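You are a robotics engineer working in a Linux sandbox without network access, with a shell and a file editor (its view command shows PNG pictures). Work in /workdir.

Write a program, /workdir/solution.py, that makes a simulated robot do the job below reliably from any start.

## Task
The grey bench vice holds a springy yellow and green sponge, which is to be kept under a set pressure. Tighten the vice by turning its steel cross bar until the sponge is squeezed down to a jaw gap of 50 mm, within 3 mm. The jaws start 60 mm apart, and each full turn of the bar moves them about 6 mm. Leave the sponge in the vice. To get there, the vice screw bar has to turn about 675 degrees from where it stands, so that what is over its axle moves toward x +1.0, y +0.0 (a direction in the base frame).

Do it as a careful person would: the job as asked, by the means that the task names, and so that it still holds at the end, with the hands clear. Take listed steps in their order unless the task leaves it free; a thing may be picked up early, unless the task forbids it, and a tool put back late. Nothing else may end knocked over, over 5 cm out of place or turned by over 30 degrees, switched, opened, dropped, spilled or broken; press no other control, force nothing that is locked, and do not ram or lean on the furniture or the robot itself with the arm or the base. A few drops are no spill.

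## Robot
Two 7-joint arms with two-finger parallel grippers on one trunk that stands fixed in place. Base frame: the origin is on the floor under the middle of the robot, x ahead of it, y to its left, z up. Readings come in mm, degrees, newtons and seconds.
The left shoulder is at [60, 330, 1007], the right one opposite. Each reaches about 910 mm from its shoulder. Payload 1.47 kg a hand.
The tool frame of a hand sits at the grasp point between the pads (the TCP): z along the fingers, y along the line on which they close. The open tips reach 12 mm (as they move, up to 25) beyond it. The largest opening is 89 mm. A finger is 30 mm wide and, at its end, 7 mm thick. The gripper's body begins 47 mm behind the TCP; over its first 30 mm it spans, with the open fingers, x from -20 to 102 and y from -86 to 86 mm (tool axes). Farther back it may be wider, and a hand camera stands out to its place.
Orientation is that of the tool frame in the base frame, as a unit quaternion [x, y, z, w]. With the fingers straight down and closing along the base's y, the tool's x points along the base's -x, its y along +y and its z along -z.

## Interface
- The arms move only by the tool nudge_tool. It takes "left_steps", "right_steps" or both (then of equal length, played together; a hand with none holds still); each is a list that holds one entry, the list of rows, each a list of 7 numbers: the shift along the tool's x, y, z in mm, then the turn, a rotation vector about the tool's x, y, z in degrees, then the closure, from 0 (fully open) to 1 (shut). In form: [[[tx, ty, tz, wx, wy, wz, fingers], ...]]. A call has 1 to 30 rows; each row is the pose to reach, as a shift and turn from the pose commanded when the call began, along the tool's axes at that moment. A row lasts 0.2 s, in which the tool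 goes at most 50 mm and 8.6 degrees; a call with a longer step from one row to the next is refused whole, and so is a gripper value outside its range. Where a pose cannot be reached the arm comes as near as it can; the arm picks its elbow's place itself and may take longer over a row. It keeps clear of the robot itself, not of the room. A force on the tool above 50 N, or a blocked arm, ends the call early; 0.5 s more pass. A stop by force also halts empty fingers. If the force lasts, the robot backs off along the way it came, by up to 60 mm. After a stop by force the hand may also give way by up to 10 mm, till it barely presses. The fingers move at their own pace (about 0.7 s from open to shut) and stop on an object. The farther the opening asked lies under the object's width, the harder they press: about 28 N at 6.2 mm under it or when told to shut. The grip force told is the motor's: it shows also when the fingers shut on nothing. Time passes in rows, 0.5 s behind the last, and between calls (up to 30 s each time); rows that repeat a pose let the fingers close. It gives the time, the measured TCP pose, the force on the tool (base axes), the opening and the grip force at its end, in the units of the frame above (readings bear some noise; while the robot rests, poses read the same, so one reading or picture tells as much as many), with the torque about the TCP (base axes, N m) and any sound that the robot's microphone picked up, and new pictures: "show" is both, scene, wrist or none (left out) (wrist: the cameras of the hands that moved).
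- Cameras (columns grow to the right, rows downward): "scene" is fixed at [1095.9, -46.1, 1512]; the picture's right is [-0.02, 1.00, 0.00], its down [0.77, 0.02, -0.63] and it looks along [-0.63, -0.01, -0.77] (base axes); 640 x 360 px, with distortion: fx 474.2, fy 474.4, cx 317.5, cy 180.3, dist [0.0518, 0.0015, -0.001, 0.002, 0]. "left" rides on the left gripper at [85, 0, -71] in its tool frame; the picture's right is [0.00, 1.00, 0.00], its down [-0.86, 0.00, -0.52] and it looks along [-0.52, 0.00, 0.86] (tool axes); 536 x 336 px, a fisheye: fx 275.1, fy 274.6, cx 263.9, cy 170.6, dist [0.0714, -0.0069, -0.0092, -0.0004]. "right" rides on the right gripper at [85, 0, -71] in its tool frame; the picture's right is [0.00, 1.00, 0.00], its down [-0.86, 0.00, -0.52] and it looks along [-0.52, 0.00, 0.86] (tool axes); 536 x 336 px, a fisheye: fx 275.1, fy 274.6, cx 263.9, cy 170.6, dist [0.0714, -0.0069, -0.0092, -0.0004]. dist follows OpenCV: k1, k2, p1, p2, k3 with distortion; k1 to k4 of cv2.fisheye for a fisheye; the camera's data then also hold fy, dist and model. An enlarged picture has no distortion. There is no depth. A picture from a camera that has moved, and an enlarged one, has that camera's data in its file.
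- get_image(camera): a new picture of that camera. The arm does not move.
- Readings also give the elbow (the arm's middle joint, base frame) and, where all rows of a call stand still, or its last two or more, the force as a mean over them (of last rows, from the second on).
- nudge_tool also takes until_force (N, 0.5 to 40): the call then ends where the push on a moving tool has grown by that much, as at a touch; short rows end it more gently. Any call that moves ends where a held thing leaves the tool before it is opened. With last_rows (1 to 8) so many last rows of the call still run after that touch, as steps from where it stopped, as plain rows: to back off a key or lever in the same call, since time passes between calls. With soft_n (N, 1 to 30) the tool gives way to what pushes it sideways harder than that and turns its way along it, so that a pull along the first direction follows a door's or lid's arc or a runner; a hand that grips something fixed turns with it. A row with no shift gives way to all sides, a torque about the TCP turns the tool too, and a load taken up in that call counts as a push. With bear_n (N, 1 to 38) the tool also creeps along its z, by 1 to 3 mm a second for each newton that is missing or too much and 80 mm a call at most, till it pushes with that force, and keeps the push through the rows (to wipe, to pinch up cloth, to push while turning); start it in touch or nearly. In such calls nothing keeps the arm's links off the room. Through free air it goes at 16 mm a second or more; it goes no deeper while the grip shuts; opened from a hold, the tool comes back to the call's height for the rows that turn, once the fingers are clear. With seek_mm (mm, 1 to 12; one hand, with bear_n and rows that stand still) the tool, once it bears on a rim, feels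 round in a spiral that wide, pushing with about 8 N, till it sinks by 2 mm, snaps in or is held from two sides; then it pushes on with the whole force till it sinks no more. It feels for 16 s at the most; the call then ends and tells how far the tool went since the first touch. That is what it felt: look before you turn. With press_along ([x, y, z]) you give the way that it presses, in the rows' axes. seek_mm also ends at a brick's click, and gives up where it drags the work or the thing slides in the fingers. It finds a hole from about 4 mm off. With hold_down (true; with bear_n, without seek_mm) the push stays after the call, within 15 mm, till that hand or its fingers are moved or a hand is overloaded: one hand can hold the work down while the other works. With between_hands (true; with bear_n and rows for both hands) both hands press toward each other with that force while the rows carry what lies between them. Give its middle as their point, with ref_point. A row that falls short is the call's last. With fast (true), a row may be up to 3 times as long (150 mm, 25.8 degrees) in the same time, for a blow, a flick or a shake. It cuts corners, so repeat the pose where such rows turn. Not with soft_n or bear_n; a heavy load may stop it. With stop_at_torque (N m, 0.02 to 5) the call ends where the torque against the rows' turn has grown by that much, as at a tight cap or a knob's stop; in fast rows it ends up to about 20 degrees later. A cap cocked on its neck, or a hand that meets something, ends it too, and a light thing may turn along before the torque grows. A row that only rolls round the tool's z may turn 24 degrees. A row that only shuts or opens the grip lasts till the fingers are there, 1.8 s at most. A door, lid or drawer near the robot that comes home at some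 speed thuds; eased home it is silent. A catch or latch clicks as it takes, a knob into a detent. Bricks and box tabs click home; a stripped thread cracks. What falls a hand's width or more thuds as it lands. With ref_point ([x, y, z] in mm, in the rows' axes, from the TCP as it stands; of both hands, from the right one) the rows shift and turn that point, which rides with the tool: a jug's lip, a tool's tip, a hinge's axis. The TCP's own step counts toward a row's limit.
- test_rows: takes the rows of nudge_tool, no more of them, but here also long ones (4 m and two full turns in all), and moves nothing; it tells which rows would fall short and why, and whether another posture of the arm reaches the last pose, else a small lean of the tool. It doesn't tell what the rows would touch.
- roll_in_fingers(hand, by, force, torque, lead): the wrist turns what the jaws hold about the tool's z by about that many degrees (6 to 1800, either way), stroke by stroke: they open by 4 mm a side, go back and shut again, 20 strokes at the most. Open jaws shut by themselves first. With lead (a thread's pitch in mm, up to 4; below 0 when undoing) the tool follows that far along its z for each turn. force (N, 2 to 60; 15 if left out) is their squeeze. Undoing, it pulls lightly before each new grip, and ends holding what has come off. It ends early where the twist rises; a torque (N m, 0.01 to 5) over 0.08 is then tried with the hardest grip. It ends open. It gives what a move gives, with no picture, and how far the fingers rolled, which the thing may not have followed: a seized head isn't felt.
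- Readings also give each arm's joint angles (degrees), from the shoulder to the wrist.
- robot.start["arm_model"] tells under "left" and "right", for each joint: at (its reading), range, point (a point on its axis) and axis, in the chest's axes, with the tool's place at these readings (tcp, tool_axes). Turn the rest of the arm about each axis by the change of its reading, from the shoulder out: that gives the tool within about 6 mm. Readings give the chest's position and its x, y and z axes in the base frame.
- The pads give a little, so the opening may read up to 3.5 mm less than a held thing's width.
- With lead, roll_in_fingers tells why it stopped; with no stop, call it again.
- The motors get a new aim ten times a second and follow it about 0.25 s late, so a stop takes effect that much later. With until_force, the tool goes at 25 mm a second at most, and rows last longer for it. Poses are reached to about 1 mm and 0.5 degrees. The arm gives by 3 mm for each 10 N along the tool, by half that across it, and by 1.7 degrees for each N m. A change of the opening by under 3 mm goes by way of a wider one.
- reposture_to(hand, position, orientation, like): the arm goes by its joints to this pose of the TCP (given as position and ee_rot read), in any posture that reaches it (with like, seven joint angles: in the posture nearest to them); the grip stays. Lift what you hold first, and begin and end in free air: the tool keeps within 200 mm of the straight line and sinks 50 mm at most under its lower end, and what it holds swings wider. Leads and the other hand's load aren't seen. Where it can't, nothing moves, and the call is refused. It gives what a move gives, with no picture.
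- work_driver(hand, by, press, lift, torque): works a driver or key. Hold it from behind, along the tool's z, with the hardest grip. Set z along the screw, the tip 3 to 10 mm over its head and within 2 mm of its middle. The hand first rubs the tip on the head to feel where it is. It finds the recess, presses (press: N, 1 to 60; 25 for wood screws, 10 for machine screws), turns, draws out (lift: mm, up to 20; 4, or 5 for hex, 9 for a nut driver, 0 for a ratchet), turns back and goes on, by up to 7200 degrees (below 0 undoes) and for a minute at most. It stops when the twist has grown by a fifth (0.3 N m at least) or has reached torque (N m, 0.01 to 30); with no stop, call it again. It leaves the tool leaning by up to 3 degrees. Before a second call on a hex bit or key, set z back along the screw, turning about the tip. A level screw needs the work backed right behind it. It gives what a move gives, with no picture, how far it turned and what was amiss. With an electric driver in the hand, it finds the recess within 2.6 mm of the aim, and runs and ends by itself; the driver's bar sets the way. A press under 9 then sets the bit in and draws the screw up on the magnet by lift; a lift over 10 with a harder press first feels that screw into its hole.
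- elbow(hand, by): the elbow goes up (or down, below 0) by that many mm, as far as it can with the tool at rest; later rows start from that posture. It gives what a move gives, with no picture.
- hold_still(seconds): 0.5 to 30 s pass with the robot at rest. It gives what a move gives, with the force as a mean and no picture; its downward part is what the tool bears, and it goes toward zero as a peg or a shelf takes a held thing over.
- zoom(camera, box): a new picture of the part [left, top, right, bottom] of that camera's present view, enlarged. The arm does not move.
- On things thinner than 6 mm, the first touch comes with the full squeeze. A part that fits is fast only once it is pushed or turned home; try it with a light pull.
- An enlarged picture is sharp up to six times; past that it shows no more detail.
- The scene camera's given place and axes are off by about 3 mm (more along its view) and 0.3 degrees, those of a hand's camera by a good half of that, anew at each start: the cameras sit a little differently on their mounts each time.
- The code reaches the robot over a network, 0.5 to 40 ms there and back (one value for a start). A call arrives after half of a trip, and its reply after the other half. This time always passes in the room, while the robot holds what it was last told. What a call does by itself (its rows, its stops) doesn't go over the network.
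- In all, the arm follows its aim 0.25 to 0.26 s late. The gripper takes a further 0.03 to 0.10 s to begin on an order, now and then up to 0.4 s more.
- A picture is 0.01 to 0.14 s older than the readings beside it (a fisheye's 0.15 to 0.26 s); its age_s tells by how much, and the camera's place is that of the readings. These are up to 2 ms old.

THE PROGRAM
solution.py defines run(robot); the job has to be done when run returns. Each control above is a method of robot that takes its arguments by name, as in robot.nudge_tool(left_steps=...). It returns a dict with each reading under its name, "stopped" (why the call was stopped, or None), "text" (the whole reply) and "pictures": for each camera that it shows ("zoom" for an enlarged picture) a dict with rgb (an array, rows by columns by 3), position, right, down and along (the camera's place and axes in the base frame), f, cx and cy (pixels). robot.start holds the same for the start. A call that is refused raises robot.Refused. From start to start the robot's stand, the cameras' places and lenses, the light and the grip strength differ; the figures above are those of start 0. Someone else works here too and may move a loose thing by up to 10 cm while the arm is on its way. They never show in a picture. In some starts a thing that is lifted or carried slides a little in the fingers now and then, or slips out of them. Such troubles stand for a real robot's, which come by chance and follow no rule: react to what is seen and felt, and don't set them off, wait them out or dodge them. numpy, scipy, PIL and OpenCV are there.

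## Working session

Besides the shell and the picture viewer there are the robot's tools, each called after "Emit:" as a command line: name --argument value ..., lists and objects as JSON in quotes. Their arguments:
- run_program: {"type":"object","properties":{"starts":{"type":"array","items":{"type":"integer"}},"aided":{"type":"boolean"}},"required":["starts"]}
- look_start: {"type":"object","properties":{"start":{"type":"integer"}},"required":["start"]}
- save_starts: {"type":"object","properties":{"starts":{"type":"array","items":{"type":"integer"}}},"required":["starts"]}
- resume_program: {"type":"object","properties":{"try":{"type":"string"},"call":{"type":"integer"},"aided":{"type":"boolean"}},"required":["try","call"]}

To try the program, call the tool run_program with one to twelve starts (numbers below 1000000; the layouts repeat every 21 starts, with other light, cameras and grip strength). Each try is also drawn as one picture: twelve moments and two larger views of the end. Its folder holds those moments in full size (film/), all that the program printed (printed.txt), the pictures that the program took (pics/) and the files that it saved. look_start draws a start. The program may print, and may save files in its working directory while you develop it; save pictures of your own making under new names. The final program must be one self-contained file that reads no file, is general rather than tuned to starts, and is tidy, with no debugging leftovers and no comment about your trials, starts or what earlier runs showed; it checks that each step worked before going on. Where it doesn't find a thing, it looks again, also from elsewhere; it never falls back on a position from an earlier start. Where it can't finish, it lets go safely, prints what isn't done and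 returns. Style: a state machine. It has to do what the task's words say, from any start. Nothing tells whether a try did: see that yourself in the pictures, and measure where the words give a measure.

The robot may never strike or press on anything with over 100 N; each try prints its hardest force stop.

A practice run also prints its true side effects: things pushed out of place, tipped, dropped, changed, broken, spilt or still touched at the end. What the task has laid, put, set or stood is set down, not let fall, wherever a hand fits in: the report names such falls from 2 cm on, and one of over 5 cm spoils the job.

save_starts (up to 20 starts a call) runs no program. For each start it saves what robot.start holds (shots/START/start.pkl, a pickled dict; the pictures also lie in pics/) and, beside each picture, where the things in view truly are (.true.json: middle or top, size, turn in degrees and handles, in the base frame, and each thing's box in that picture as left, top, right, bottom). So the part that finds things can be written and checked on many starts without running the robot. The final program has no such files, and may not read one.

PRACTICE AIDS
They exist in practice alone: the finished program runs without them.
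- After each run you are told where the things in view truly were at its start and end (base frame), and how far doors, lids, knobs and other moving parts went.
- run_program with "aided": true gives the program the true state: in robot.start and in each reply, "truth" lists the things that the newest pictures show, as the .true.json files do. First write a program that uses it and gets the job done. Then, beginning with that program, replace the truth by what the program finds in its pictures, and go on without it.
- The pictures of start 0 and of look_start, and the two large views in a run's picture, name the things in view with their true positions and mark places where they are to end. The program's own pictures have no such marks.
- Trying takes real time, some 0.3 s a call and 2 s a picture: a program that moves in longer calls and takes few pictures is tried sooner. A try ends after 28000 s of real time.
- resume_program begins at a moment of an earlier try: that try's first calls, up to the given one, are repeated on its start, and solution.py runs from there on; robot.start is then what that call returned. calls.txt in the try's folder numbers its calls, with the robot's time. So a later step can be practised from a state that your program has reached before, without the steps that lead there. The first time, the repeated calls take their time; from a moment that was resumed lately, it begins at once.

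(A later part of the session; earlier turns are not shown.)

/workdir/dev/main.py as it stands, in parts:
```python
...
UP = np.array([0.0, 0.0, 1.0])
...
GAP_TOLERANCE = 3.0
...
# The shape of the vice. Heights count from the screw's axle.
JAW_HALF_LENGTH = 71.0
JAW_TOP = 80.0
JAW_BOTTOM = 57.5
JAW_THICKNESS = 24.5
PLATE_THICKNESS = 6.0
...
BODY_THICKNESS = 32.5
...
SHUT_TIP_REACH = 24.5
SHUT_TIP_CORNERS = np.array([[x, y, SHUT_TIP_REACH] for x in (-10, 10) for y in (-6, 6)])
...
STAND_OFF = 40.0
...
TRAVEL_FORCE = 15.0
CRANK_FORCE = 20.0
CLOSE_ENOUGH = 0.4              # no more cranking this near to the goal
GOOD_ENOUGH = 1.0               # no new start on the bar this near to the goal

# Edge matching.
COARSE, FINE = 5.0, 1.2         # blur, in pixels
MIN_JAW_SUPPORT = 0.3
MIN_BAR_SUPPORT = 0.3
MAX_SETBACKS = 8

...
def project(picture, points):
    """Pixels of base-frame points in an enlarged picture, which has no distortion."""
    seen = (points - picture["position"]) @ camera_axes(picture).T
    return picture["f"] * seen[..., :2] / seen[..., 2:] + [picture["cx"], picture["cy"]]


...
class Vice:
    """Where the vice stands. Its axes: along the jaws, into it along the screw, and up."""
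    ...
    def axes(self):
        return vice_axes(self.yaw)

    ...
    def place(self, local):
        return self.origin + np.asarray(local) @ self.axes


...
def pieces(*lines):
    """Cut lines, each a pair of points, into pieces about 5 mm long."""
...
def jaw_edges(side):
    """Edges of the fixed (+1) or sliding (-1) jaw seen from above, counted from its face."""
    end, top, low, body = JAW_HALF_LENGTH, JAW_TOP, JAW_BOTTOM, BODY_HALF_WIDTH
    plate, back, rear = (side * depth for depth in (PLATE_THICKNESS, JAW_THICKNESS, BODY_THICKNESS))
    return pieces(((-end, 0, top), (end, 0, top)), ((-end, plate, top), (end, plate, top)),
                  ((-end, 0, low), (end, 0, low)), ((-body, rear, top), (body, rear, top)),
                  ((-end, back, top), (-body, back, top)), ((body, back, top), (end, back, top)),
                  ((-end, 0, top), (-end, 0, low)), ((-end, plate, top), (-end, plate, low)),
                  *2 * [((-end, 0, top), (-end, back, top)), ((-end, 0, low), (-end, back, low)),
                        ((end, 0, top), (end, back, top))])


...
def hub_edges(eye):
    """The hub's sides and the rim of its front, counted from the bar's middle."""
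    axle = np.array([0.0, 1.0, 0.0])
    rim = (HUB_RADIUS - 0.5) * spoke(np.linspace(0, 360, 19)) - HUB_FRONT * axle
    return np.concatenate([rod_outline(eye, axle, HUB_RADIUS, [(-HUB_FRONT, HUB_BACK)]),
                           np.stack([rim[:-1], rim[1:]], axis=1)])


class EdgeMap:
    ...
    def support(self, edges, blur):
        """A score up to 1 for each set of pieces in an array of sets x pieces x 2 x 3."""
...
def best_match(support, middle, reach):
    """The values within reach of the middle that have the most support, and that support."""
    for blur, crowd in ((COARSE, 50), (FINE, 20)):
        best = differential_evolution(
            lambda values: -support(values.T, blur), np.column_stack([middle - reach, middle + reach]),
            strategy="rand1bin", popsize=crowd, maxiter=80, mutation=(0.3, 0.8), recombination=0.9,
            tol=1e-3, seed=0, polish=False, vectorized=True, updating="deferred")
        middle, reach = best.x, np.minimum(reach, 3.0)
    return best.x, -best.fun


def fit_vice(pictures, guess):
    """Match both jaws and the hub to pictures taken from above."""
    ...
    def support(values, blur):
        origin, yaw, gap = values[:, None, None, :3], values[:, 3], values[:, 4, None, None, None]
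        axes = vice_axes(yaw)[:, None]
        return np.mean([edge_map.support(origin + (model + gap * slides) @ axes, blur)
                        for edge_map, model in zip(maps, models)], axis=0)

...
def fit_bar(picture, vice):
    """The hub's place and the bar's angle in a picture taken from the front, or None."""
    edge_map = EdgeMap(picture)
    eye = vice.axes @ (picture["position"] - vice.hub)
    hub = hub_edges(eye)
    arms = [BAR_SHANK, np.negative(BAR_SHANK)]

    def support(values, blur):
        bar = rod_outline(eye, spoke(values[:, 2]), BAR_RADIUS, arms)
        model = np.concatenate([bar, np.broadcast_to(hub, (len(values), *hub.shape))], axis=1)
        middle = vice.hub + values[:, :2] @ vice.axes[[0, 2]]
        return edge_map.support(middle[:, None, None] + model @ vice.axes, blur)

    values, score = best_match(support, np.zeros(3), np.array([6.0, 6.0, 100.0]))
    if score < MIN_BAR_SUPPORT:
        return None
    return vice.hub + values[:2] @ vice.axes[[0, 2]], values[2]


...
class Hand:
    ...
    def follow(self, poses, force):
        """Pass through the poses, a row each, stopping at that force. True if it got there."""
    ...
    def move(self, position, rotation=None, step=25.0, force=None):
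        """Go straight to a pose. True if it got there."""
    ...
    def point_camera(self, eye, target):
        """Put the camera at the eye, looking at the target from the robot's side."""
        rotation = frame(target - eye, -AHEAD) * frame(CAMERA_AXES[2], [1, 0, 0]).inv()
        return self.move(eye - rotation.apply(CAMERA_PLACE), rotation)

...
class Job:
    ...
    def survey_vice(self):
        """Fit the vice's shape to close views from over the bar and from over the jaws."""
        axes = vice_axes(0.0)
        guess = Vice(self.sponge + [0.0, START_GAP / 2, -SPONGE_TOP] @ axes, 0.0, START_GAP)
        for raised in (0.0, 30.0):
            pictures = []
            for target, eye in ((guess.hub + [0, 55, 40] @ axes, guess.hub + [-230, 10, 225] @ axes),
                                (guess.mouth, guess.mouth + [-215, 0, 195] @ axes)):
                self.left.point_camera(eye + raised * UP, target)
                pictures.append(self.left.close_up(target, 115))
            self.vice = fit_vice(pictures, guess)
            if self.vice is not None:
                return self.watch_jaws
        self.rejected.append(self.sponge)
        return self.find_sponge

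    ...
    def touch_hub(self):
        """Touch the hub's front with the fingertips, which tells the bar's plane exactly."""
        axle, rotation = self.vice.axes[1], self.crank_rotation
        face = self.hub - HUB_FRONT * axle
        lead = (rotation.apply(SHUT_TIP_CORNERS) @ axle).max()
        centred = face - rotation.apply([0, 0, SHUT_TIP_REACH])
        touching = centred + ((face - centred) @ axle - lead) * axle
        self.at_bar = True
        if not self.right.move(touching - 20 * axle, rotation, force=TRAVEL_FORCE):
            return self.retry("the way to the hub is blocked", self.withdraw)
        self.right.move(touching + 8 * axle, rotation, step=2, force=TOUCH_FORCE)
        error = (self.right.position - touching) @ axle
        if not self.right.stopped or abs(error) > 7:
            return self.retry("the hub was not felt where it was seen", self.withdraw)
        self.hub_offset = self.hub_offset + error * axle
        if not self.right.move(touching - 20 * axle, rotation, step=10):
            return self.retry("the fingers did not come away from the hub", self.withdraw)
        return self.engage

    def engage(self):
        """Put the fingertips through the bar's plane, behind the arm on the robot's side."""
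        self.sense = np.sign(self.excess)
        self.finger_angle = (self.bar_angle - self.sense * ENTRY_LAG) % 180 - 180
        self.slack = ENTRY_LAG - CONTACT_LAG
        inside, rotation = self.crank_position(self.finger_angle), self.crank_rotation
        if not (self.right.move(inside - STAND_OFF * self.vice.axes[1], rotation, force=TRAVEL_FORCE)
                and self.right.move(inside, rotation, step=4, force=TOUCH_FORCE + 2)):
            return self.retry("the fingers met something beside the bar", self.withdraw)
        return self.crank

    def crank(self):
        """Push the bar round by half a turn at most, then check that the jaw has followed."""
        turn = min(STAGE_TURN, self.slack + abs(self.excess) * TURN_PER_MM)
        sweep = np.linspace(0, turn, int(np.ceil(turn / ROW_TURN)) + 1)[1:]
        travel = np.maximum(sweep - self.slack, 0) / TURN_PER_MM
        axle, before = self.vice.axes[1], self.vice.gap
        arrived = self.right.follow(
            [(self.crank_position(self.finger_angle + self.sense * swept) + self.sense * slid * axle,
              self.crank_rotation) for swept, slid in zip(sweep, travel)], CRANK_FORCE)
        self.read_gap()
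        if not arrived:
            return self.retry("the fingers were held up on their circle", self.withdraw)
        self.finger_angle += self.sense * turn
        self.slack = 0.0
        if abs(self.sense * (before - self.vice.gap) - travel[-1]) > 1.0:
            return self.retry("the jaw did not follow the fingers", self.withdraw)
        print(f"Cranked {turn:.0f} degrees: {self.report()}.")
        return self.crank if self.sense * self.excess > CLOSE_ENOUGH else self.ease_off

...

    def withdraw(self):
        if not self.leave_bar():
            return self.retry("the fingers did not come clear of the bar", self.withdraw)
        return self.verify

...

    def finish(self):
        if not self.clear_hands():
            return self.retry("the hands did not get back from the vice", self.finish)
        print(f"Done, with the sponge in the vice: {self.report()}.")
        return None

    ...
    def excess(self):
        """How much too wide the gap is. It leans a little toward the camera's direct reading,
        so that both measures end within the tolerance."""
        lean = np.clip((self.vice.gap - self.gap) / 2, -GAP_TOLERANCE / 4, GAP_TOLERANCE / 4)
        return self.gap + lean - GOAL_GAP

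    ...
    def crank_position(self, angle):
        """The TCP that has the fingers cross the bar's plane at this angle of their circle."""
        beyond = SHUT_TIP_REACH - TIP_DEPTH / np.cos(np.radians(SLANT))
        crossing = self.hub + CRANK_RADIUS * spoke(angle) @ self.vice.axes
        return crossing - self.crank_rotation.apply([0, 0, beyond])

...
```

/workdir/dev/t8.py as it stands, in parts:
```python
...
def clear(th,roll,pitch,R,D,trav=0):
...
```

Emit:
run_program --starts '[9,12,5]' --aided true

```text
start 9: the program ran to its end; ended at 112 s after 78 calls; force stops 0; side effects: none; picture: runs/008_start9/film.png
truly, at the start (base frame, mm): vice screw bar middle [780.0, 30.0, 846.0], turned to 3600.0 degrees (shut 0.0, open 4680.0); sponge middle [779.0, 140.0, 878.0]; vice jaw middle [780.0, 104.0, 870.0], slid to 60.0 (shut 0.0, open 80.0)
truly, at the end (base frame, mm): vice screw bar middle [780.0, 40.0, 846.0], turned to 2951.7 degrees (shut 0.0, open 4680.0); sponge middle [779.0, 140.0, 878.0]; vice jaw middle [780.0, 115.0, 870.0], slid to 49.2 (shut 0.0, open 80.0)
truly, parts that move: vice screw bar turns from 0 (shut) to 4680 (open) degrees: 3600 at the start, 2951.7 to 3600 on the way, 2951.7 at the end; vice jaw slides from 0 (shut) to 80 (open) mm: 60 at the start, 49.2 to 60 on the way, 49.2 at the end; top tool cabinet drawer slides from 0 (shut) to 375 (open) mm: 0 at the start, 0 to 0 on the way, 0 at the end; second tool cabinet drawer slides from 0 (shut) to 375 (open) mm: 0 at the start, 0 to 0 on the way, 0 at the end
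Vice found, with its hub at [776.  28. 845.]: the gap is 60.0 mm by the jaw's travel and 62.8 mm between the plates' edges.
Cranked 180 degrees: the gap is 57.5 mm by the jaw's travel and 60.3 mm between the plates' edges.
Cranked 180 degrees: the gap is 54.6 mm by the jaw's travel and 57.3 mm between the plates' edges.
Cranked 180 degrees: the gap is 51.6 mm by the jaw's travel and 54.4 mm between the plates' edges.
Cranked 141 degrees: the gap is 49.3 mm by the jaw's travel and 52.0 mm between the plates' edges.
Done, with the sponge in the vice: the gap is 49.2 mm by the jaw's travel and 51.9 mm between the plates' edges.
scores [0.52, 0.61] offset [3.5 0.  0.2] J [ -34.    9.   -3.   45.   82.   55. -146.] [   9.   80.   17.  130.  111.   97. -126.]
F 0.6 1.8 3.2 2.2 2.2 3.3 2.6 5.8 2.5 3.5 1.9 3.2 3.0 2.8 2.8 3.4 1.8 2.6 1.6 3.5 2.4 2.5 2.3 1.5 2.6 2.0 2.2 6.0 3.3 2.5 4.3 3.2 3.8 2.4 3.0 2.3 2.0 2.7 0.3 1.5
ey -2.3 2.6

start 12: the program ran to its end; ended at 112 s after 79 calls; force stops 0; side effects: none; picture: runs/008_start12/film.png
truly, at the start (base frame, mm): vice screw bar middle [730.0, -70.0, 846.0], turned to 3600.0 degrees (shut 0.0, open 4680.0); sponge middle [729.0, 40.0, 878.0]; vice jaw middle [730.0, 4.0, 870.0], slid to 60.0 (shut 0.0, open 80.0); blue shop rag middle [751.0, 356.0, 801.0]
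truly, at the end (base frame, mm): vice screw bar middle [730.0, -59.0, 846.0], turned to 2941.9 degrees (shut 0.0, open 4680.0); sponge middle [729.0, 40.0, 878.0]; vice jaw middle [730.0, 15.0, 870.0], slid to 49.0 (shut 0.0, open 80.0)
truly, parts that move: vice screw bar turns from 0 (shut) to 4680 (open) degrees: 3600 at the start, 2941.9 to 3600 on the way, 2941.9 at the end; vice jaw slides from 0 (shut) to 80 (open) mm: 60 at the start, 49 to 60 on the way, 49 at the end; top tool cabinet drawer slides from 0 (shut) to 375 (open) mm: 0 at the start, 0 to 0 on the way, 0 at the end; second tool cabinet drawer slides from 0 (shut) to 375 (open) mm: 0 at the start, 0 to 0 on the way, 0 at the end
Vice found, with its hub at [727. -71. 845.]: the gap is 60.0 mm by the jaw's travel and 63.1 mm between the plates' edges.
Cranked 180 degrees: the gap is 57.6 mm by the jaw's travel and 60.7 mm between the plates' edges.
Cranked 180 degrees: the gap is 54.5 mm by the jaw's travel and 57.6 mm between the plates' edges.
Cranked 180 degrees: the gap is 51.7 mm by the jaw's travel and 54.8 mm between the plates' edges.
Cranked 147 degrees: the gap is 49.1 mm by the jaw's travel and 52.2 mm between the plates' edges.
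Done, with the sponge in the vice: the gap is 49.1 mm by the jaw's travel and 52.2 mm between the plates' edges.
scores [0.51, 0.62] offset [ 2.3 -0.9  2.3] J [ -33.    9.   -5.   76.   82.   64. -151.] [  -4.   64.   16.  131.  107.   98. -135.]
F 0.2 2.5 2.4 2.3 3.8 3.0 2.4 5.5 3.6 3.9 3.7 1.5 3.0 2.9 3.3 2.2 1.1 2.9 2.8 3.4 2.2 1.8 2.4 2.4 2.5 3.0 2.0 4.3 3.1 2.8 3.8 2.3 3.6 3.6 3.6 3.1 1.9 2.5 2.1 0.5 0.9
ey -2.1 2.8

start 5: the program ran to its end; ended at 114 s after 79 calls; force stops 0; side effects: none; picture: runs/008_start5/film.png
truly, at the start (base frame, mm): vice screw bar middle [730.0, -20.0, 846.0], turned to 3600.0 degrees (shut 0.0, open 4680.0); sponge middle [729.0, 90.0, 878.0]; vice jaw middle [730.0, 54.0, 870.0], slid to 60.0 (shut 0.0, open 80.0)
truly, at the end (base frame, mm): vice screw bar middle [730.0, -9.0, 846.0], turned to 2946.3 degrees (shut 0.0, open 4680.0); sponge middle [729.0, 90.0, 878.0]; vice jaw middle [730.0, 65.0, 870.0], slid to 49.1 (shut 0.0, open 80.0)
truly, parts that move: vice screw bar turns from 0 (shut) to 4680 (open) degrees: 3600 at the start, 2946.3 to 3600 on the way, 2946.3 at the end; vice jaw slides from 0 (shut) to 80 (open) mm: 60 at the start, 49.1 to 60 on the way, 49.1 at the end; top tool cabinet drawer slides from 0 (shut) to 375 (open) mm: 0 at the start, 0 to 0 on the way, 0 at the end; second tool cabinet drawer slides from 0 (shut) to 375 (open) mm: 0 at the start, 0 to 0 on the way, 0 at the end
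Vice found, with its hub at [725. -23. 844.]: the gap is 60.0 mm by the jaw's travel and 62.8 mm between the plates' edges.
Cranked 180 degrees: the gap is 57.7 mm by the jaw's travel and 60.4 mm between the plates' edges.
Cranked 180 degrees: the gap is 54.6 mm by the jaw's travel and 57.3 mm between the plates' edges.
Cranked 180 degrees: the gap is 51.7 mm by the jaw's travel and 54.4 mm between the plates' edges.
Cranked 144 degrees: the gap is 49.1 mm by the jaw's travel and 51.9 mm between the plates' edges.
Done, with the sponge in the vice: the gap is 49.2 mm by the jaw's travel and 51.9 mm between the plates' edges.
scores [0.47, 0.66] offset [4.6 0.9 1.1] J [ -33.    9.   -7.   73.   82.   60. -152.] [   1.   65.   18.  130.  112.   97. -134.]
F 1.0 1.3 2.1 2.0 3.8 3.4 0.9 6.1 2.6 4.3 3.2 0.1 2.5 3.7 2.9 2.0 2.2 3.1 1.8 3.7 2.2 1.7 3.9 2.7 2.8 3.2 1.6 4.3 3.2 3.5 2.4 3.0 1.8 2.8 3.5 3.0 2.1 4.2 2.1 1.1 1.0
ey -1.8 2.2
```

```bash
cd /workdir; cp dev/main.py solution.py; cat > dev/t10.py <<'EOF'
import sys,time,glob; sys.path[:0]=['dev','.']
from cam import loadpic as lp
import numpy as np, cv2, solution as S
def loadpic(f):
    p=lp(f[:-4]); p['position']=np.array(p['position']); return p
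last={}
_b=S.best_match
def bm(*a):
    v,s=_b(*a); last['s']=round(float(s),2); return v,s
S.best_match=bm
if __name__=='__main__':
    H=np.array([730,-22,846.]); ps=[loadpic(f) for f in sorted(glob.glob('runs/008_start5/pics/*zoom.png'))]
    v=S.fit_vice(ps[:2],S.Vice(H+[0,140,0],0.,60.)); print(v,v.hub-H,last)
    ims=[]
    for p in ps[:2]:
        im=p['rgb'][:,:,::-1].copy()
        E=np.concatenate([v.place(S.jaw_edges(1)),v.place(S.jaw_edges(-1)-[0,v.gap,0]),v.hub+S.hub_edges(v.axes@(p['position']-v.hub))@v.axes])
        for a,b in S.project(p,E): cv2.line(im,tuple((a*16).astype(int)),tuple((((a+b)/2)*16).astype(int)),(0,0,255),1,cv2.LINE_AA,4)
        ims.append(im)
    cv2.imwrite('m.png',np.hstack(ims))
    for off in ([0,60,0],[60,0,0],[0,-50,0],[0,0,-70]):
        w=S.fit_vice(ps[:2],S.Vice(H+[0,140,0]+off,0.,60.)); print(off,last,w and w.hub-H)
    for off in ([25,0,0],[0,0,25],[0,0,-25]):
        print('bar',off,S.fit_bar(ps[3],S.Vice(v.origin+off,v.yaw,v.gap)),last)
EOF
python3 dev/t10.py
```

```text
Vice(origin=array([725.40226191, 112.97838289, 843.59552161]), yaw=np.float64(-0.25098897677790255), gap=np.float64(62.433573109339164)) [-5.19232851 -0.75388789 -2.40447839] {'s': 0.47}
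[0, 60, 0] {'s': 0.19} None
[60, 0, 0] {'s': 0.27} None
[0, -50, 0] {'s': 0.21} None
[0, 0, -70] {'s': 0.21} None
bar [25, 0, 0] None {'s': 0.29}
bar [0, 0, 25] None {'s': 0.17}
bar [0, 0, -25] (array([723.10122942, -22.74641263, 811.58657832]), np.float64(-89.95389544701086)) {'s': 0.45}
```

View /workdir/m.png

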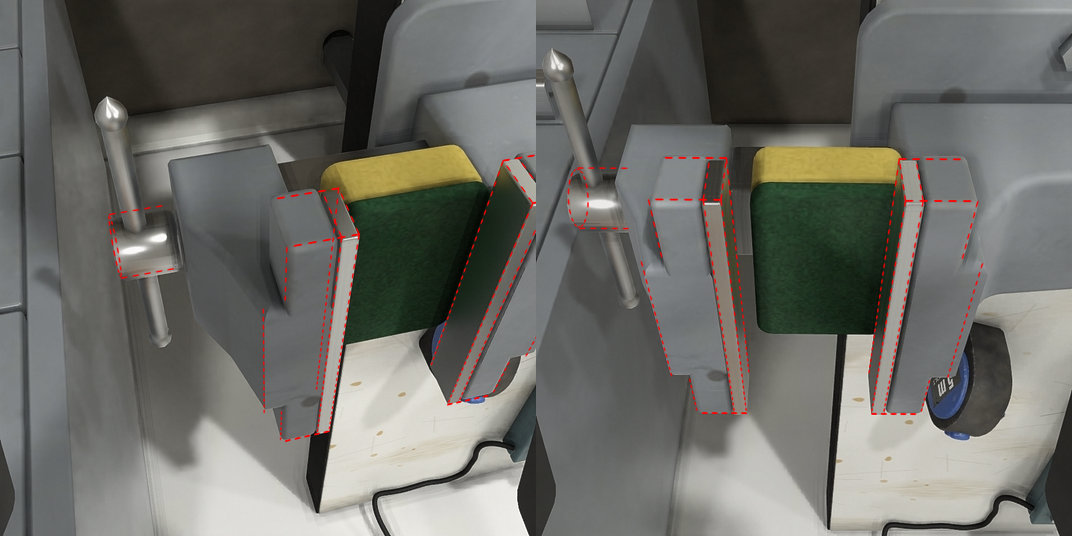

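```bash
cd /workdir; cat > dev/t11.py <<'EOF'
from t10 import *
HS={0:[780,28,846],1:[730,-72,846],2:[730,-22,846]}
runs={'007_start21':0,'007_start22':1,'007_start23':2,'008_start9':0,'008_start12':1,'008_start5':2}
for L,low in ((71,57.5),(70,57.5),(70,58.5),(69.3,58)):
    S.JAW_HALF_LENGTH=L; S.JAW_BOTTOM=low; out=[]
    for r,k in runs.items():
        H=np.array(HS[k],float); ps=[loadpic(f) for f in sorted(glob.glob(f'runs/{r}/pics/*zoom.png'))[:2]]
        v=S.fit_vice(ps,S.Vice(H+[0,140,0],0.,60.)); out.append([*(v.hub-H),v.gap,last['s']])
    out=np.array(out); print(L,low,out.mean(0).round(2),out.std(0).round(2),flush=True)
EOF
python3 dev/t11.py
```

```text
71 57.5 [-2.470e+00  3.000e-02 -1.180e+00  6.273e+01  5.000e-01] [2.01 1.15 0.71 0.17 0.02]
70 57.5 [-3.260e+00  6.000e-02 -9.400e-01  6.262e+01  5.000e-01] [2.09 1.13 0.73 0.17 0.01]
70 58.5 [-3.460e+00  5.000e-02 -8.800e-01  6.255e+01  4.800e-01] [2.07 1.12 0.73 0.19 0.02]
69.3 58 [-4.07e+00  5.00e-02 -9.80e-01  6.26e+01  4.80e-01] [1.97 1.13 0.66 0.18 0.01]
```

```bash
cd /workdir; sed -i 's/^for L,low in .*/for L,low in ((71,56.5),(72,56.5),(72.5,57.5),(71.5,55.5)):/' dev/t11.py; python3 dev/t11.py
```

```text
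71 56.5 [-2.490e+00  1.000e-02 -1.110e+00  6.282e+01  5.100e-01] [1.85 1.13 0.75 0.16 0.02]
72 56.5 [-1.51  0.   -1.31 62.91  0.5 ] [1.89 1.15 0.63 0.18 0.02]
72.5 57.5 [-1.230e+00  5.000e-02 -1.480e+00  6.281e+01  4.900e-01] [1.75 1.14 0.62 0.23 0.02]
71.5 55.5 [-1.940e+00 -1.000e-02 -1.190e+00  6.298e+01  5.000e-01] [1.93 1.15 0.71 0.16 0.02]
```

```bash
cd /workdir; python3 - <<'EOF'
s=open('dev/main.py').read()
def rep(a,b):
    global s
    assert s.count(a)==1,a
    s=s.replace(a,b)
rep('JAW_HALF_LENGTH = 71.0','JAW_HALF_LENGTH = 72.0')
rep('JAW_BOTTOM = 57.5','JAW_BOTTOM = 56.5')
rep('np.array([6.0, 6.0, 100.0])','np.array([8.0, 8.0, 100.0])')
rep('MIN_JAW_SUPPORT = 0.3\n','MIN_JAW_SUPPORT = 0.33\n')
rep('MIN_BAR_SUPPORT = 0.3\n','MIN_BAR_SUPPORT = 0.35\n')
open('dev/main.py','w').write(s)
EOF
cat > dev/faults.py <<'EOF'


def run(robot):
    global sightings
    fault = {434.5: 'slip', 427.2: 'overshoot', 420.8: 'blind', 416.1: 'angle', 431.1: 'refuse', 438.7: 'nothing', 454.6: 'jam'}[robot.start['left_position'][0]]
    print('FAULT', fault)
    real = sightings
    if fault == 'blind': sightings = lambda p: real(p) if p.get('model') == 'fisheye' else []
    if fault == 'nothing': sightings = lambda p: []
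    class J(Job):
        n = 0
        def crank(self):
            self.n += 1
            if fault == 'slip' and self.n == 2: self.hub_offset = self.hub_offset + [0, -22, 0]
            if fault == 'jam' and self.n == 2: self.hub_offset = self.hub_offset + [0, 14, 0]
            return super().crank()
        def watch_jaws(self):
            s = super().watch_jaws()
            if fault == 'overshoot': self.first_gap -= 2.0
            return s
        def ease_off(self):
            if fault == 'overshoot' and self.setbacks == 0: self.first_gap += 2.0
            return super().ease_off()
        def engage(self):
            if fault == 'angle' and self.setbacks == 0: self.bar_angle += 60
            return super().engage()
    job = J(robot)
    if fault == 'refuse':
        rp = job.right.reposture
        class R:
            def __getattr__(s, k):
                if k == 'reposture_to': return lambda **kw: robot.reposture_to(**{**kw, 'position': [3000., 0., 1000.]})
                return getattr(robot, k)
        job.right.robot = R()
    job.run()
    sightings = real
EOF
cat dev/main.py dev/faults.py > solution.py
```

```text
(no output)
```

Emit:
run_program --starts '[0,1,2,3,4,5,6]' --aided true

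```text
start 0: the program ran to its end; ended at 126 s after 58 calls; force stops 0; side effects: none; picture: runs/009_start0/film.png
truly, at the start (base frame, mm): vice screw bar middle [780.0, 30.0, 846.0], turned to 3600.0 degrees (shut 0.0, open 4680.0); sponge middle [779.0, 140.0, 878.0]; vice jaw middle [780.0, 104.0, 870.0], slid to 60.0 (shut 0.0, open 80.0)
truly, at the end (base frame, mm): vice screw bar middle [780.0, 40.0, 846.0], turned to 2953.4 degrees (shut 0.0, open 4680.0); sponge middle [779.0, 140.0, 878.0]; vice jaw middle [780.0, 115.0, 870.0], slid to 49.2 (shut 0.0, open 80.0)
truly, parts that move: vice screw bar turns from 0 (shut) to 4680 (open) degrees: 3600 at the start, 2953.4 to 3600 on the way, 2953.4 at the end; vice jaw slides from 0 (shut) to 80 (open) mm: 60 at the start, 49.2 to 60 on the way, 49.2 at the end; top tool cabinet drawer slides from 0 (shut) to 375 (open) mm: 0 at the start, 0 to 0 on the way, 0 at the end; second tool cabinet drawer slides from 0 (shut) to 375 (open) mm: 0 at the start, 0 to 0 on the way, 0 at the end
FAULT slip
Vice found, with its hub at [779.  29. 844.]: the gap is 60.0 mm by the jaw's travel and 62.7 mm between the plates' edges.
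Cranked 180 degrees: the gap is 57.6 mm by the jaw's travel and 60.3 mm between the plates' edges.
Trying again: the jaw did not follow the fingers.
Trying again: the gap is not right yet.
Cranked 180 degrees: the gap is 55.0 mm by the jaw's travel and 57.7 mm between the plates' edges.
Cranked 180 degrees: the gap is 52.2 mm by the jaw's travel and 54.9 mm between the plates' edges.
Cranked 174 degrees: the gap is 49.3 mm by the jaw's travel and 52.0 mm between the plates' edges.
Done, with the sponge in the vice: the gap is 49.3 mm by the jaw's travel and 52.0 mm between the plates' edges.

start 1: the program ran to its end; ended at 131 s after 66 calls; force stops 0; side effects: none; picture: runs/009_start1/film.png
truly, at the start (base frame, mm): vice screw bar middle [730.0, -70.0, 846.0], turned to 3600.0 degrees (shut 0.0, open 4680.0); sponge middle [729.0, 40.0, 878.0]; vice jaw middle [730.0, 4.0, 870.0], slid to 60.0 (shut 0.0, open 80.0)
truly, at the end (base frame, mm): vice screw bar middle [730.0, -60.0, 846.0], turned to 2958.5 degrees (shut 0.0, open 4680.0); sponge middle [729.0, 40.0, 878.0]; vice jaw middle [730.0, 15.0, 870.0], slid to 49.3 (shut 0.0, open 80.0)
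truly, parts that move: vice screw bar turns from 0 (shut) to 4680 (open) degrees: 3600 at the start, 2844.5 to 3600 on the way, 2958.5 at the end; vice jaw slides from 0 (shut) to 80 (open) mm: 60 at the start, 47.4 to 60 on the way, 49.3 at the end; top tool cabinet drawer slides from 0 (shut) to 375 (open) mm: 0 at the start, 0 to 0 on the way, 0 at the end; second tool cabinet drawer slides from 0 (shut) to 375 (open) mm: 0 at the start, 0 to 0 on the way, 0 at the end
FAULT overshoot
Vice found, with its hub at [728. -73. 845.]: the gap is 60.0 mm by the jaw's travel and 63.3 mm between the plates' edges.
Cranked 180 degrees: the gap is 59.6 mm by the jaw's travel and 60.9 mm between the plates' edges.
Cranked 180 degrees: the gap is 56.5 mm by the jaw's travel and 57.8 mm between the plates' edges.
Cranked 180 degrees: the gap is 53.6 mm by the jaw's travel and 54.9 mm between the plates' edges.
Cranked 180 degrees: the gap is 50.5 mm by the jaw's travel and 51.8 mm between the plates' edges.
Cranked 66 degrees: the gap is 49.4 mm by the jaw's travel and 50.7 mm between the plates' edges.
Trying again: the gap is not right yet.
Cranked 150 degrees: the gap is 49.3 mm by the jaw's travel and 52.6 mm between the plates' edges.
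Done, with the sponge in the vice: the gap is 49.3 mm by the jaw's travel and 52.6 mm between the plates' edges.

start 2: the program ran to its end; ended at 97 s after 47 calls; force stops 0; side effects: none; picture: runs/009_start2/film.png
truly, at the start (base frame, mm): vice screw bar middle [730.0, -20.0, 846.0], turned to 3600.0 degrees (shut 0.0, open 4680.0); sponge middle [729.0, 90.0, 878.0]; vice jaw middle [730.0, 54.0, 870.0], slid to 60.0 (shut 0.0, open 80.0)
truly, at the end (base frame, mm): vice screw bar middle [730.0, -10.0, 846.0], turned to 2952.8 degrees (shut 0.0, open 4680.0); sponge middle [729.0, 90.0, 878.0]; vice jaw middle [730.0, 65.0, 870.0], slid to 49.2 (shut 0.0, open 80.0)
truly, parts that move: vice screw bar turns from 0 (shut) to 4680 (open) degrees: 3600 at the start, 2952.8 to 3600 on the way, 2952.8 at the end; vice jaw slides from 0 (shut) to 80 (open) mm: 60 at the start, 49.2 to 60 on the way, 49.2 at the end; top tool cabinet drawer slides from 0 (shut) to 375 (open) mm: 0 at the start, 0 to 0 on the way, 0 at the end; second tool cabinet drawer slides from 0 (shut) to 375 (open) mm: 0 at the start, 0 to 0 on the way, 0 at the end
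FAULT blind
Vice found, with its hub at [731. -24. 845.]: the gap is 60.0 mm by the jaw's travel and 63.4 mm between the plates' edges.
Cranked 180 degrees: the gap is 57.6 mm by the jaw's travel and 61.0 mm between the plates' edges.
Cranked 180 degrees: the gap is 54.6 mm by the jaw's travel and 58.0 mm between the plates' edges.
Cranked 180 degrees: the gap is 51.6 mm by the jaw's travel and 55.0 mm between the plates' edges.
Cranked 141 degrees: the gap is 49.2 mm by the jaw's travel and 52.6 mm between the plates' edges.
Done, with the sponge in the vice: the gap is 49.2 mm by the jaw's travel and 52.6 mm between the plates' edges.

start 3: the program ran to its end; ended at 115 s after 55 calls; force stops 0; side effects: none; picture: runs/009_start3/film.png
truly, at the start (base frame, mm): vice screw bar middle [780.0, 30.0, 846.0], turned to 3600.0 degrees (shut 0.0, open 4680.0); sponge middle [779.0, 140.0, 878.0]; vice jaw middle [780.0, 104.0, 870.0], slid to 60.0 (shut 0.0, open 80.0)
truly, at the end (base frame, mm): vice screw bar middle [780.0, 40.0, 846.0], turned to 2954.0 degrees (shut 0.0, open 4680.0); sponge middle [779.0, 140.0, 878.0]; vice jaw middle [780.0, 115.0, 870.0], slid to 49.2 (shut 0.0, open 80.0)
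truly, parts that move: vice screw bar turns from 0 (shut) to 4680 (open) degrees: 3600 at the start, 2954 to 3600 on the way, 2954 at the end; vice jaw slides from 0 (shut) to 80 (open) mm: 60 at the start, 49.2 to 60 on the way, 49.2 at the end; top tool cabinet drawer slides from 0 (shut) to 375 (open) mm: 0 at the start, 0 to 0 on the way, 0 at the end; second tool cabinet drawer slides from 0 (shut) to 375 (open) mm: 0 at the start, 0 to 0 on the way, 0 at the end
FAULT angle
Vice found, with its hub at [780.  29. 847.]: the gap is 60.0 mm by the jaw's travel and 63.6 mm between the plates' edges.
Trying again: the fingers met something beside the bar.
Trying again: the gap is not right yet.
Cranked 180 degrees: the gap is 57.7 mm by the jaw's travel and 61.3 mm between the plates' edges.
Cranked 180 degrees: the gap is 54.5 mm by the jaw's travel and 58.1 mm between the plates' edges.
Cranked 180 degrees: the gap is 51.6 mm by the jaw's travel and 55.2 mm between the plates' edges.
Cranked 141 degrees: the gap is 49.2 mm by the jaw's travel and 52.8 mm between the plates' edges.
Done, with the sponge in the vice: the gap is 49.2 mm by the jaw's travel and 52.8 mm between the plates' edges.

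start 4: the program ran to its end; ended at 101 s after 51 calls; force stops 0; side effects: none; picture: runs/009_start4/film.png
truly, at the start (base frame, mm): vice screw bar middle [730.0, -70.0, 846.0], turned to 3600.0 degrees (shut 0.0, open 4680.0); sponge middle [729.0, 40.0, 878.0]; vice jaw middle [730.0, 4.0, 870.0], slid to 60.0 (shut 0.0, open 80.0); blue shop rag middle [751.0, 356.0, 801.0]
truly, at the end (base frame, mm): vice screw bar middle [730.0, -59.0, 846.0], turned to 2938.1 degrees (shut 0.0, open 4680.0); sponge middle [729.0, 40.0, 878.0]; vice jaw middle [730.0, 15.0, 870.0], slid to 49.0 (shut 0.0, open 80.0)
truly, parts that move: vice screw bar turns from 0 (shut) to 4680 (open) degrees: 3600 at the start, 2938.1 to 3600 on the way, 2938.1 at the end; vice jaw slides from 0 (shut) to 80 (open) mm: 60 at the start, 49 to 60 on the way, 49 at the end; top tool cabinet drawer slides from 0 (shut) to 375 (open) mm: 0 at the start, 0 to 0 on the way, 0 at the end; second tool cabinet drawer slides from 0 (shut) to 375 (open) mm: 0 at the start, 0 to 0 on the way, 0 at the end
FAULT refuse
The right arm keeps its posture.
Vice found, with its hub at [731. -73. 843.]: the gap is 60.0 mm by the jaw's travel and 62.6 mm between the plates' edges.
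Cranked 180 degrees: the gap is 57.8 mm by the jaw's travel and 60.4 mm between the plates' edges.
Cranked 180 degrees: the gap is 54.7 mm by the jaw's travel and 57.3 mm between the plates' edges.
Cranked 180 degrees: the gap is 51.9 mm by the jaw's travel and 54.5 mm between the plates' edges.
Cranked 156 degrees: the gap is 49.1 mm by the jaw's travel and 51.7 mm between the plates' edges.
Done, with the sponge in the vice: the gap is 49.1 mm by the jaw's travel and 51.7 mm between the plates' edges.

start 5: the program ran to its end; ended at 22 s after 22 calls; force stops 0; side effects: none; picture: runs/009_start5/film.png
truly, at the start (base frame, mm): vice screw bar middle [730.0, -20.0, 846.0], turned to 3600.0 degrees (shut 0.0, open 4680.0); sponge middle [729.0, 90.0, 878.0]; vice jaw middle [730.0, 54.0, 870.0], slid to 60.0 (shut 0.0, open 80.0)
truly, at the end (base frame, mm): vice screw bar middle [730.0, -20.0, 846.0], turned to 3600.0 degrees (shut 0.0, open 4680.0); sponge middle [729.0, 90.0, 878.0]; vice jaw middle [730.0, 54.0, 870.0], slid to 60.0 (shut 0.0, open 80.0)
truly, parts that move: vice screw bar turns from 0 (shut) to 4680 (open) degrees: 3600 at the start, 3600 to 3600 on the way, 3600 at the end; vice jaw slides from 0 (shut) to 80 (open) mm: 60 at the start, 60 to 60 on the way, 60 at the end
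FAULT nothing
Not done: no vice with a green and yellow sponge is to be seen. The jaws are to hold the sponge at 50 mm, within 3 mm; the vice has not been touched.

start 6: the program ran to its end; ended at 121 s after 58 calls; force stops 0; side effects: none; picture: runs/009_start6/film.png
truly, at the start (base frame, mm): vice screw bar middle [780.0, 30.0, 846.0], turned to 3600.0 degrees (shut 0.0, open 4680.0); sponge middle [779.0, 140.0, 878.0]; vice jaw middle [780.0, 104.0, 870.0], slid to 60.0 (shut 0.0, open 80.0)
truly, at the end (base frame, mm): vice screw bar middle [780.0, 40.0, 846.0], turned to 2951.0 degrees (shut 0.0, open 4680.0); sponge middle [779.0, 140.0, 878.0]; vice jaw middle [780.0, 115.0, 870.0], slid to 49.2 (shut 0.0, open 80.0)
truly, parts that move: vice screw bar turns from 0 (shut) to 4680 (open) degrees: 3600 at the start, 2951 to 3600 on the way, 2951 at the end; vice jaw slides from 0 (shut) to 80 (open) mm: 60 at the start, 49.2 to 60 on the way, 49.2 at the end; top tool cabinet drawer slides from 0 (shut) to 375 (open) mm: 0 at the start, 0 to 0 on the way, 0 at the end; second tool cabinet drawer slides from 0 (shut) to 375 (open) mm: 0 at the start, 0 to 0 on the way, 0 at the end
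FAULT jam
Vice found, with its hub at [779.  26. 843.]: the gap is 60.0 mm by the jaw's travel and 63.0 mm between the plates' edges.
Cranked 180 degrees: the gap is 57.7 mm by the jaw's travel and 60.6 mm between the plates' edges.
Cranked 180 degrees: the gap is 54.5 mm by the jaw's travel and 57.4 mm between the plates' edges.
Trying again: the fingers were held up on their circle.
Trying again: the gap is not right yet.
Cranked 180 degrees: the gap is 51.6 mm by the jaw's travel and 54.6 mm between the plates' edges.
Cranked 141 degrees: the gap is 49.3 mm by the jaw's travel and 52.2 mm between the plates' edges.
Done, with the sponge in the vice: the gap is 49.2 mm by the jaw's travel and 52.2 mm between the plates' edges.
```

```bash
cd /workdir; python3 - <<'EOF'
s=open('dev/main.py').read()
def rep(a,b):
    global s
    assert s.count(a)==1,a
    s=s.replace(a,b)
rep('-GAP_TOLERANCE / 4, GAP_TOLERANCE / 4','-GAP_TOLERANCE / 3, GAP_TOLERANCE / 3')
rep('''GOOD_ENOUGH = 1.0               # no new start on the bar this near to the goal
''','''GOOD_ENOUGH = 0.8               # no new start on the bar this near to the goal
MAX_SETBACKS = 10
''')
rep('''MIN_BAR_SUPPORT = 0.35
MAX_SETBACKS = 8
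''','''MIN_BAR_SUPPORT = 0.35
''')
rep('''            for target, eye in ((guess.hub + [0, 55, 40] @ axes, guess.hub + [-230, 10, 225] @ axes),
                                (guess.mouth, guess.mouth + [-215, 0, 195] @ axes)):
                self.left.point_camera(eye + raised * UP, target)
''','''            for target, offset in ((guess.hub + [0, 55, 40] @ axes, [-230, -45, 185]),
                                   (guess.mouth, [-215, 0, 195])):
                self.left.point_camera(target + offset @ axes + raised * UP, target)
''')
rep('''        best = differential_evolution(
            lambda values: -support(values.T, blur), np.column_stack([middle - reach, middle + reach]),
            strategy="rand1bin", popsize=crowd, maxiter=80, mutation=(0.3, 0.8), recombination=0.9,
            tol=1e-3, seed=0, polish=False, vectorized=True, updating="deferred")
''','''        bounds = np.column_stack([middle - reach, middle + reach])
        best = differential_evolution(
            lambda values: -support(values.T, blur), bounds, strategy="rand1bin", popsize=crowd,
            maxiter=80, mutation=(0.3, 0.8), recombination=0.9, tol=1e-3, seed=0, polish=False,
            vectorized=True, updating="deferred")
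''')
rep('''    plate, back, rear = (side * depth for depth in (PLATE_THICKNESS, JAW_THICKNESS, BODY_THICKNESS))
    return pieces(((-end, 0, top), (end, 0, top)), ((-end, plate, top), (end, plate, top)),
                  ((-end, 0, low), (end, 0, low)), ((-body, rear, top), (body, rear, top)),
                  ((-end, back, top), (-body, back, top)), ((body, back, top), (end, back, top)),
                  ((-end, 0, top), (-end, 0, low)), ((-end, plate, top), (-end, plate, low)),
                  *2 * [((-end, 0, top), (-end, back, top)), ((-end, 0, low), (-end, back, low)),
                        ((end, 0, top), (end, back, top))])
''','''    plate, back, rear = side * np.array([PLATE_THICKNESS, JAW_THICKNESS, BODY_THICKNESS])
    lengthwise = [((-end, 0, top), (end, 0, top)), ((-end, plate, top), (end, plate, top)),
                  ((-end, 0, low), (end, 0, low)), ((-body, rear, top), (body, rear, top)),
                  ((-end, back, top), (-body, back, top)), ((body, back, top), (end, back, top))]
    upright = [((-end, 0, top), (-end, 0, low)), ((-end, plate, top), (-end, plate, low))]
    across = [((-end, 0, top), (-end, back, top)), ((-end, 0, low), (-end, back, low)),
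              ((end, 0, top), (end, back, top))]
    # The short edges across the ends count twice: they alone place the jaw lengthwise.
    return pieces(*lengthwise, *upright, *across, *across)
''')
rep('''        if not (self.right.move(inside - STAND_OFF * self.vice.axes[1], rotation, force=TRAVEL_FORCE)
''','''        outside = inside - STAND_OFF * self.vice.axes[1]
        if not (self.right.move(outside, rotation, force=TRAVEL_FORCE)
''')
rep('''        arrived = self.right.follow(
            [(self.crank_position(self.finger_angle + self.sense * swept) + self.sense * slid * axle,
              self.crank_rotation) for swept, slid in zip(sweep, travel)], CRANK_FORCE)
''','''        helix = [self.crank_position(self.finger_angle + swept) + slid * axle
                 for swept, slid in zip(self.sense * sweep, self.sense * travel)]
        arrived = self.right.follow([(place, self.crank_rotation) for place in helix], CRANK_FORCE)
''')
rep('''        lead = (rotation.apply(SHUT_TIP_CORNERS) @ axle).max()
        centred = face - rotation.apply([0, 0, SHUT_TIP_REACH])
        touching = centred + ((face - centred) @ axle - lead) * axle
''','''        tip = rotation.apply([0, 0, SHUT_TIP_REACH])
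        corner_lead = ((rotation.apply(SHUT_TIP_CORNERS) - tip) @ axle).max()
        touching = face - tip - corner_lead * axle
''')
rep('''    def withdraw(self):
''','''    def withdraw(self):
        """Take the fingertips out of the bar's way."""
''')
rep('''    def finish(self):
''','''    def finish(self):
        """Leave the vice with both hands clear."""
''')
open('dev/main.py','w').write(s)
EOF
cp dev/main.py solution.py; awk 'length>100{print FILENAME": "FNR": "length}' solution.py; python3 -c "
import ast,re
s=open('solution.py').read()
for n in re.findall(r'^([A-Z_]+)\b',s,re.M)+re.findall(r'def (\w+)',s):
    if len(re.findall(r'\b'+n+r'\b',s))<2: print('unused',n)
import solution"; wc -l solution.py
```

```text
686 solution.py
```

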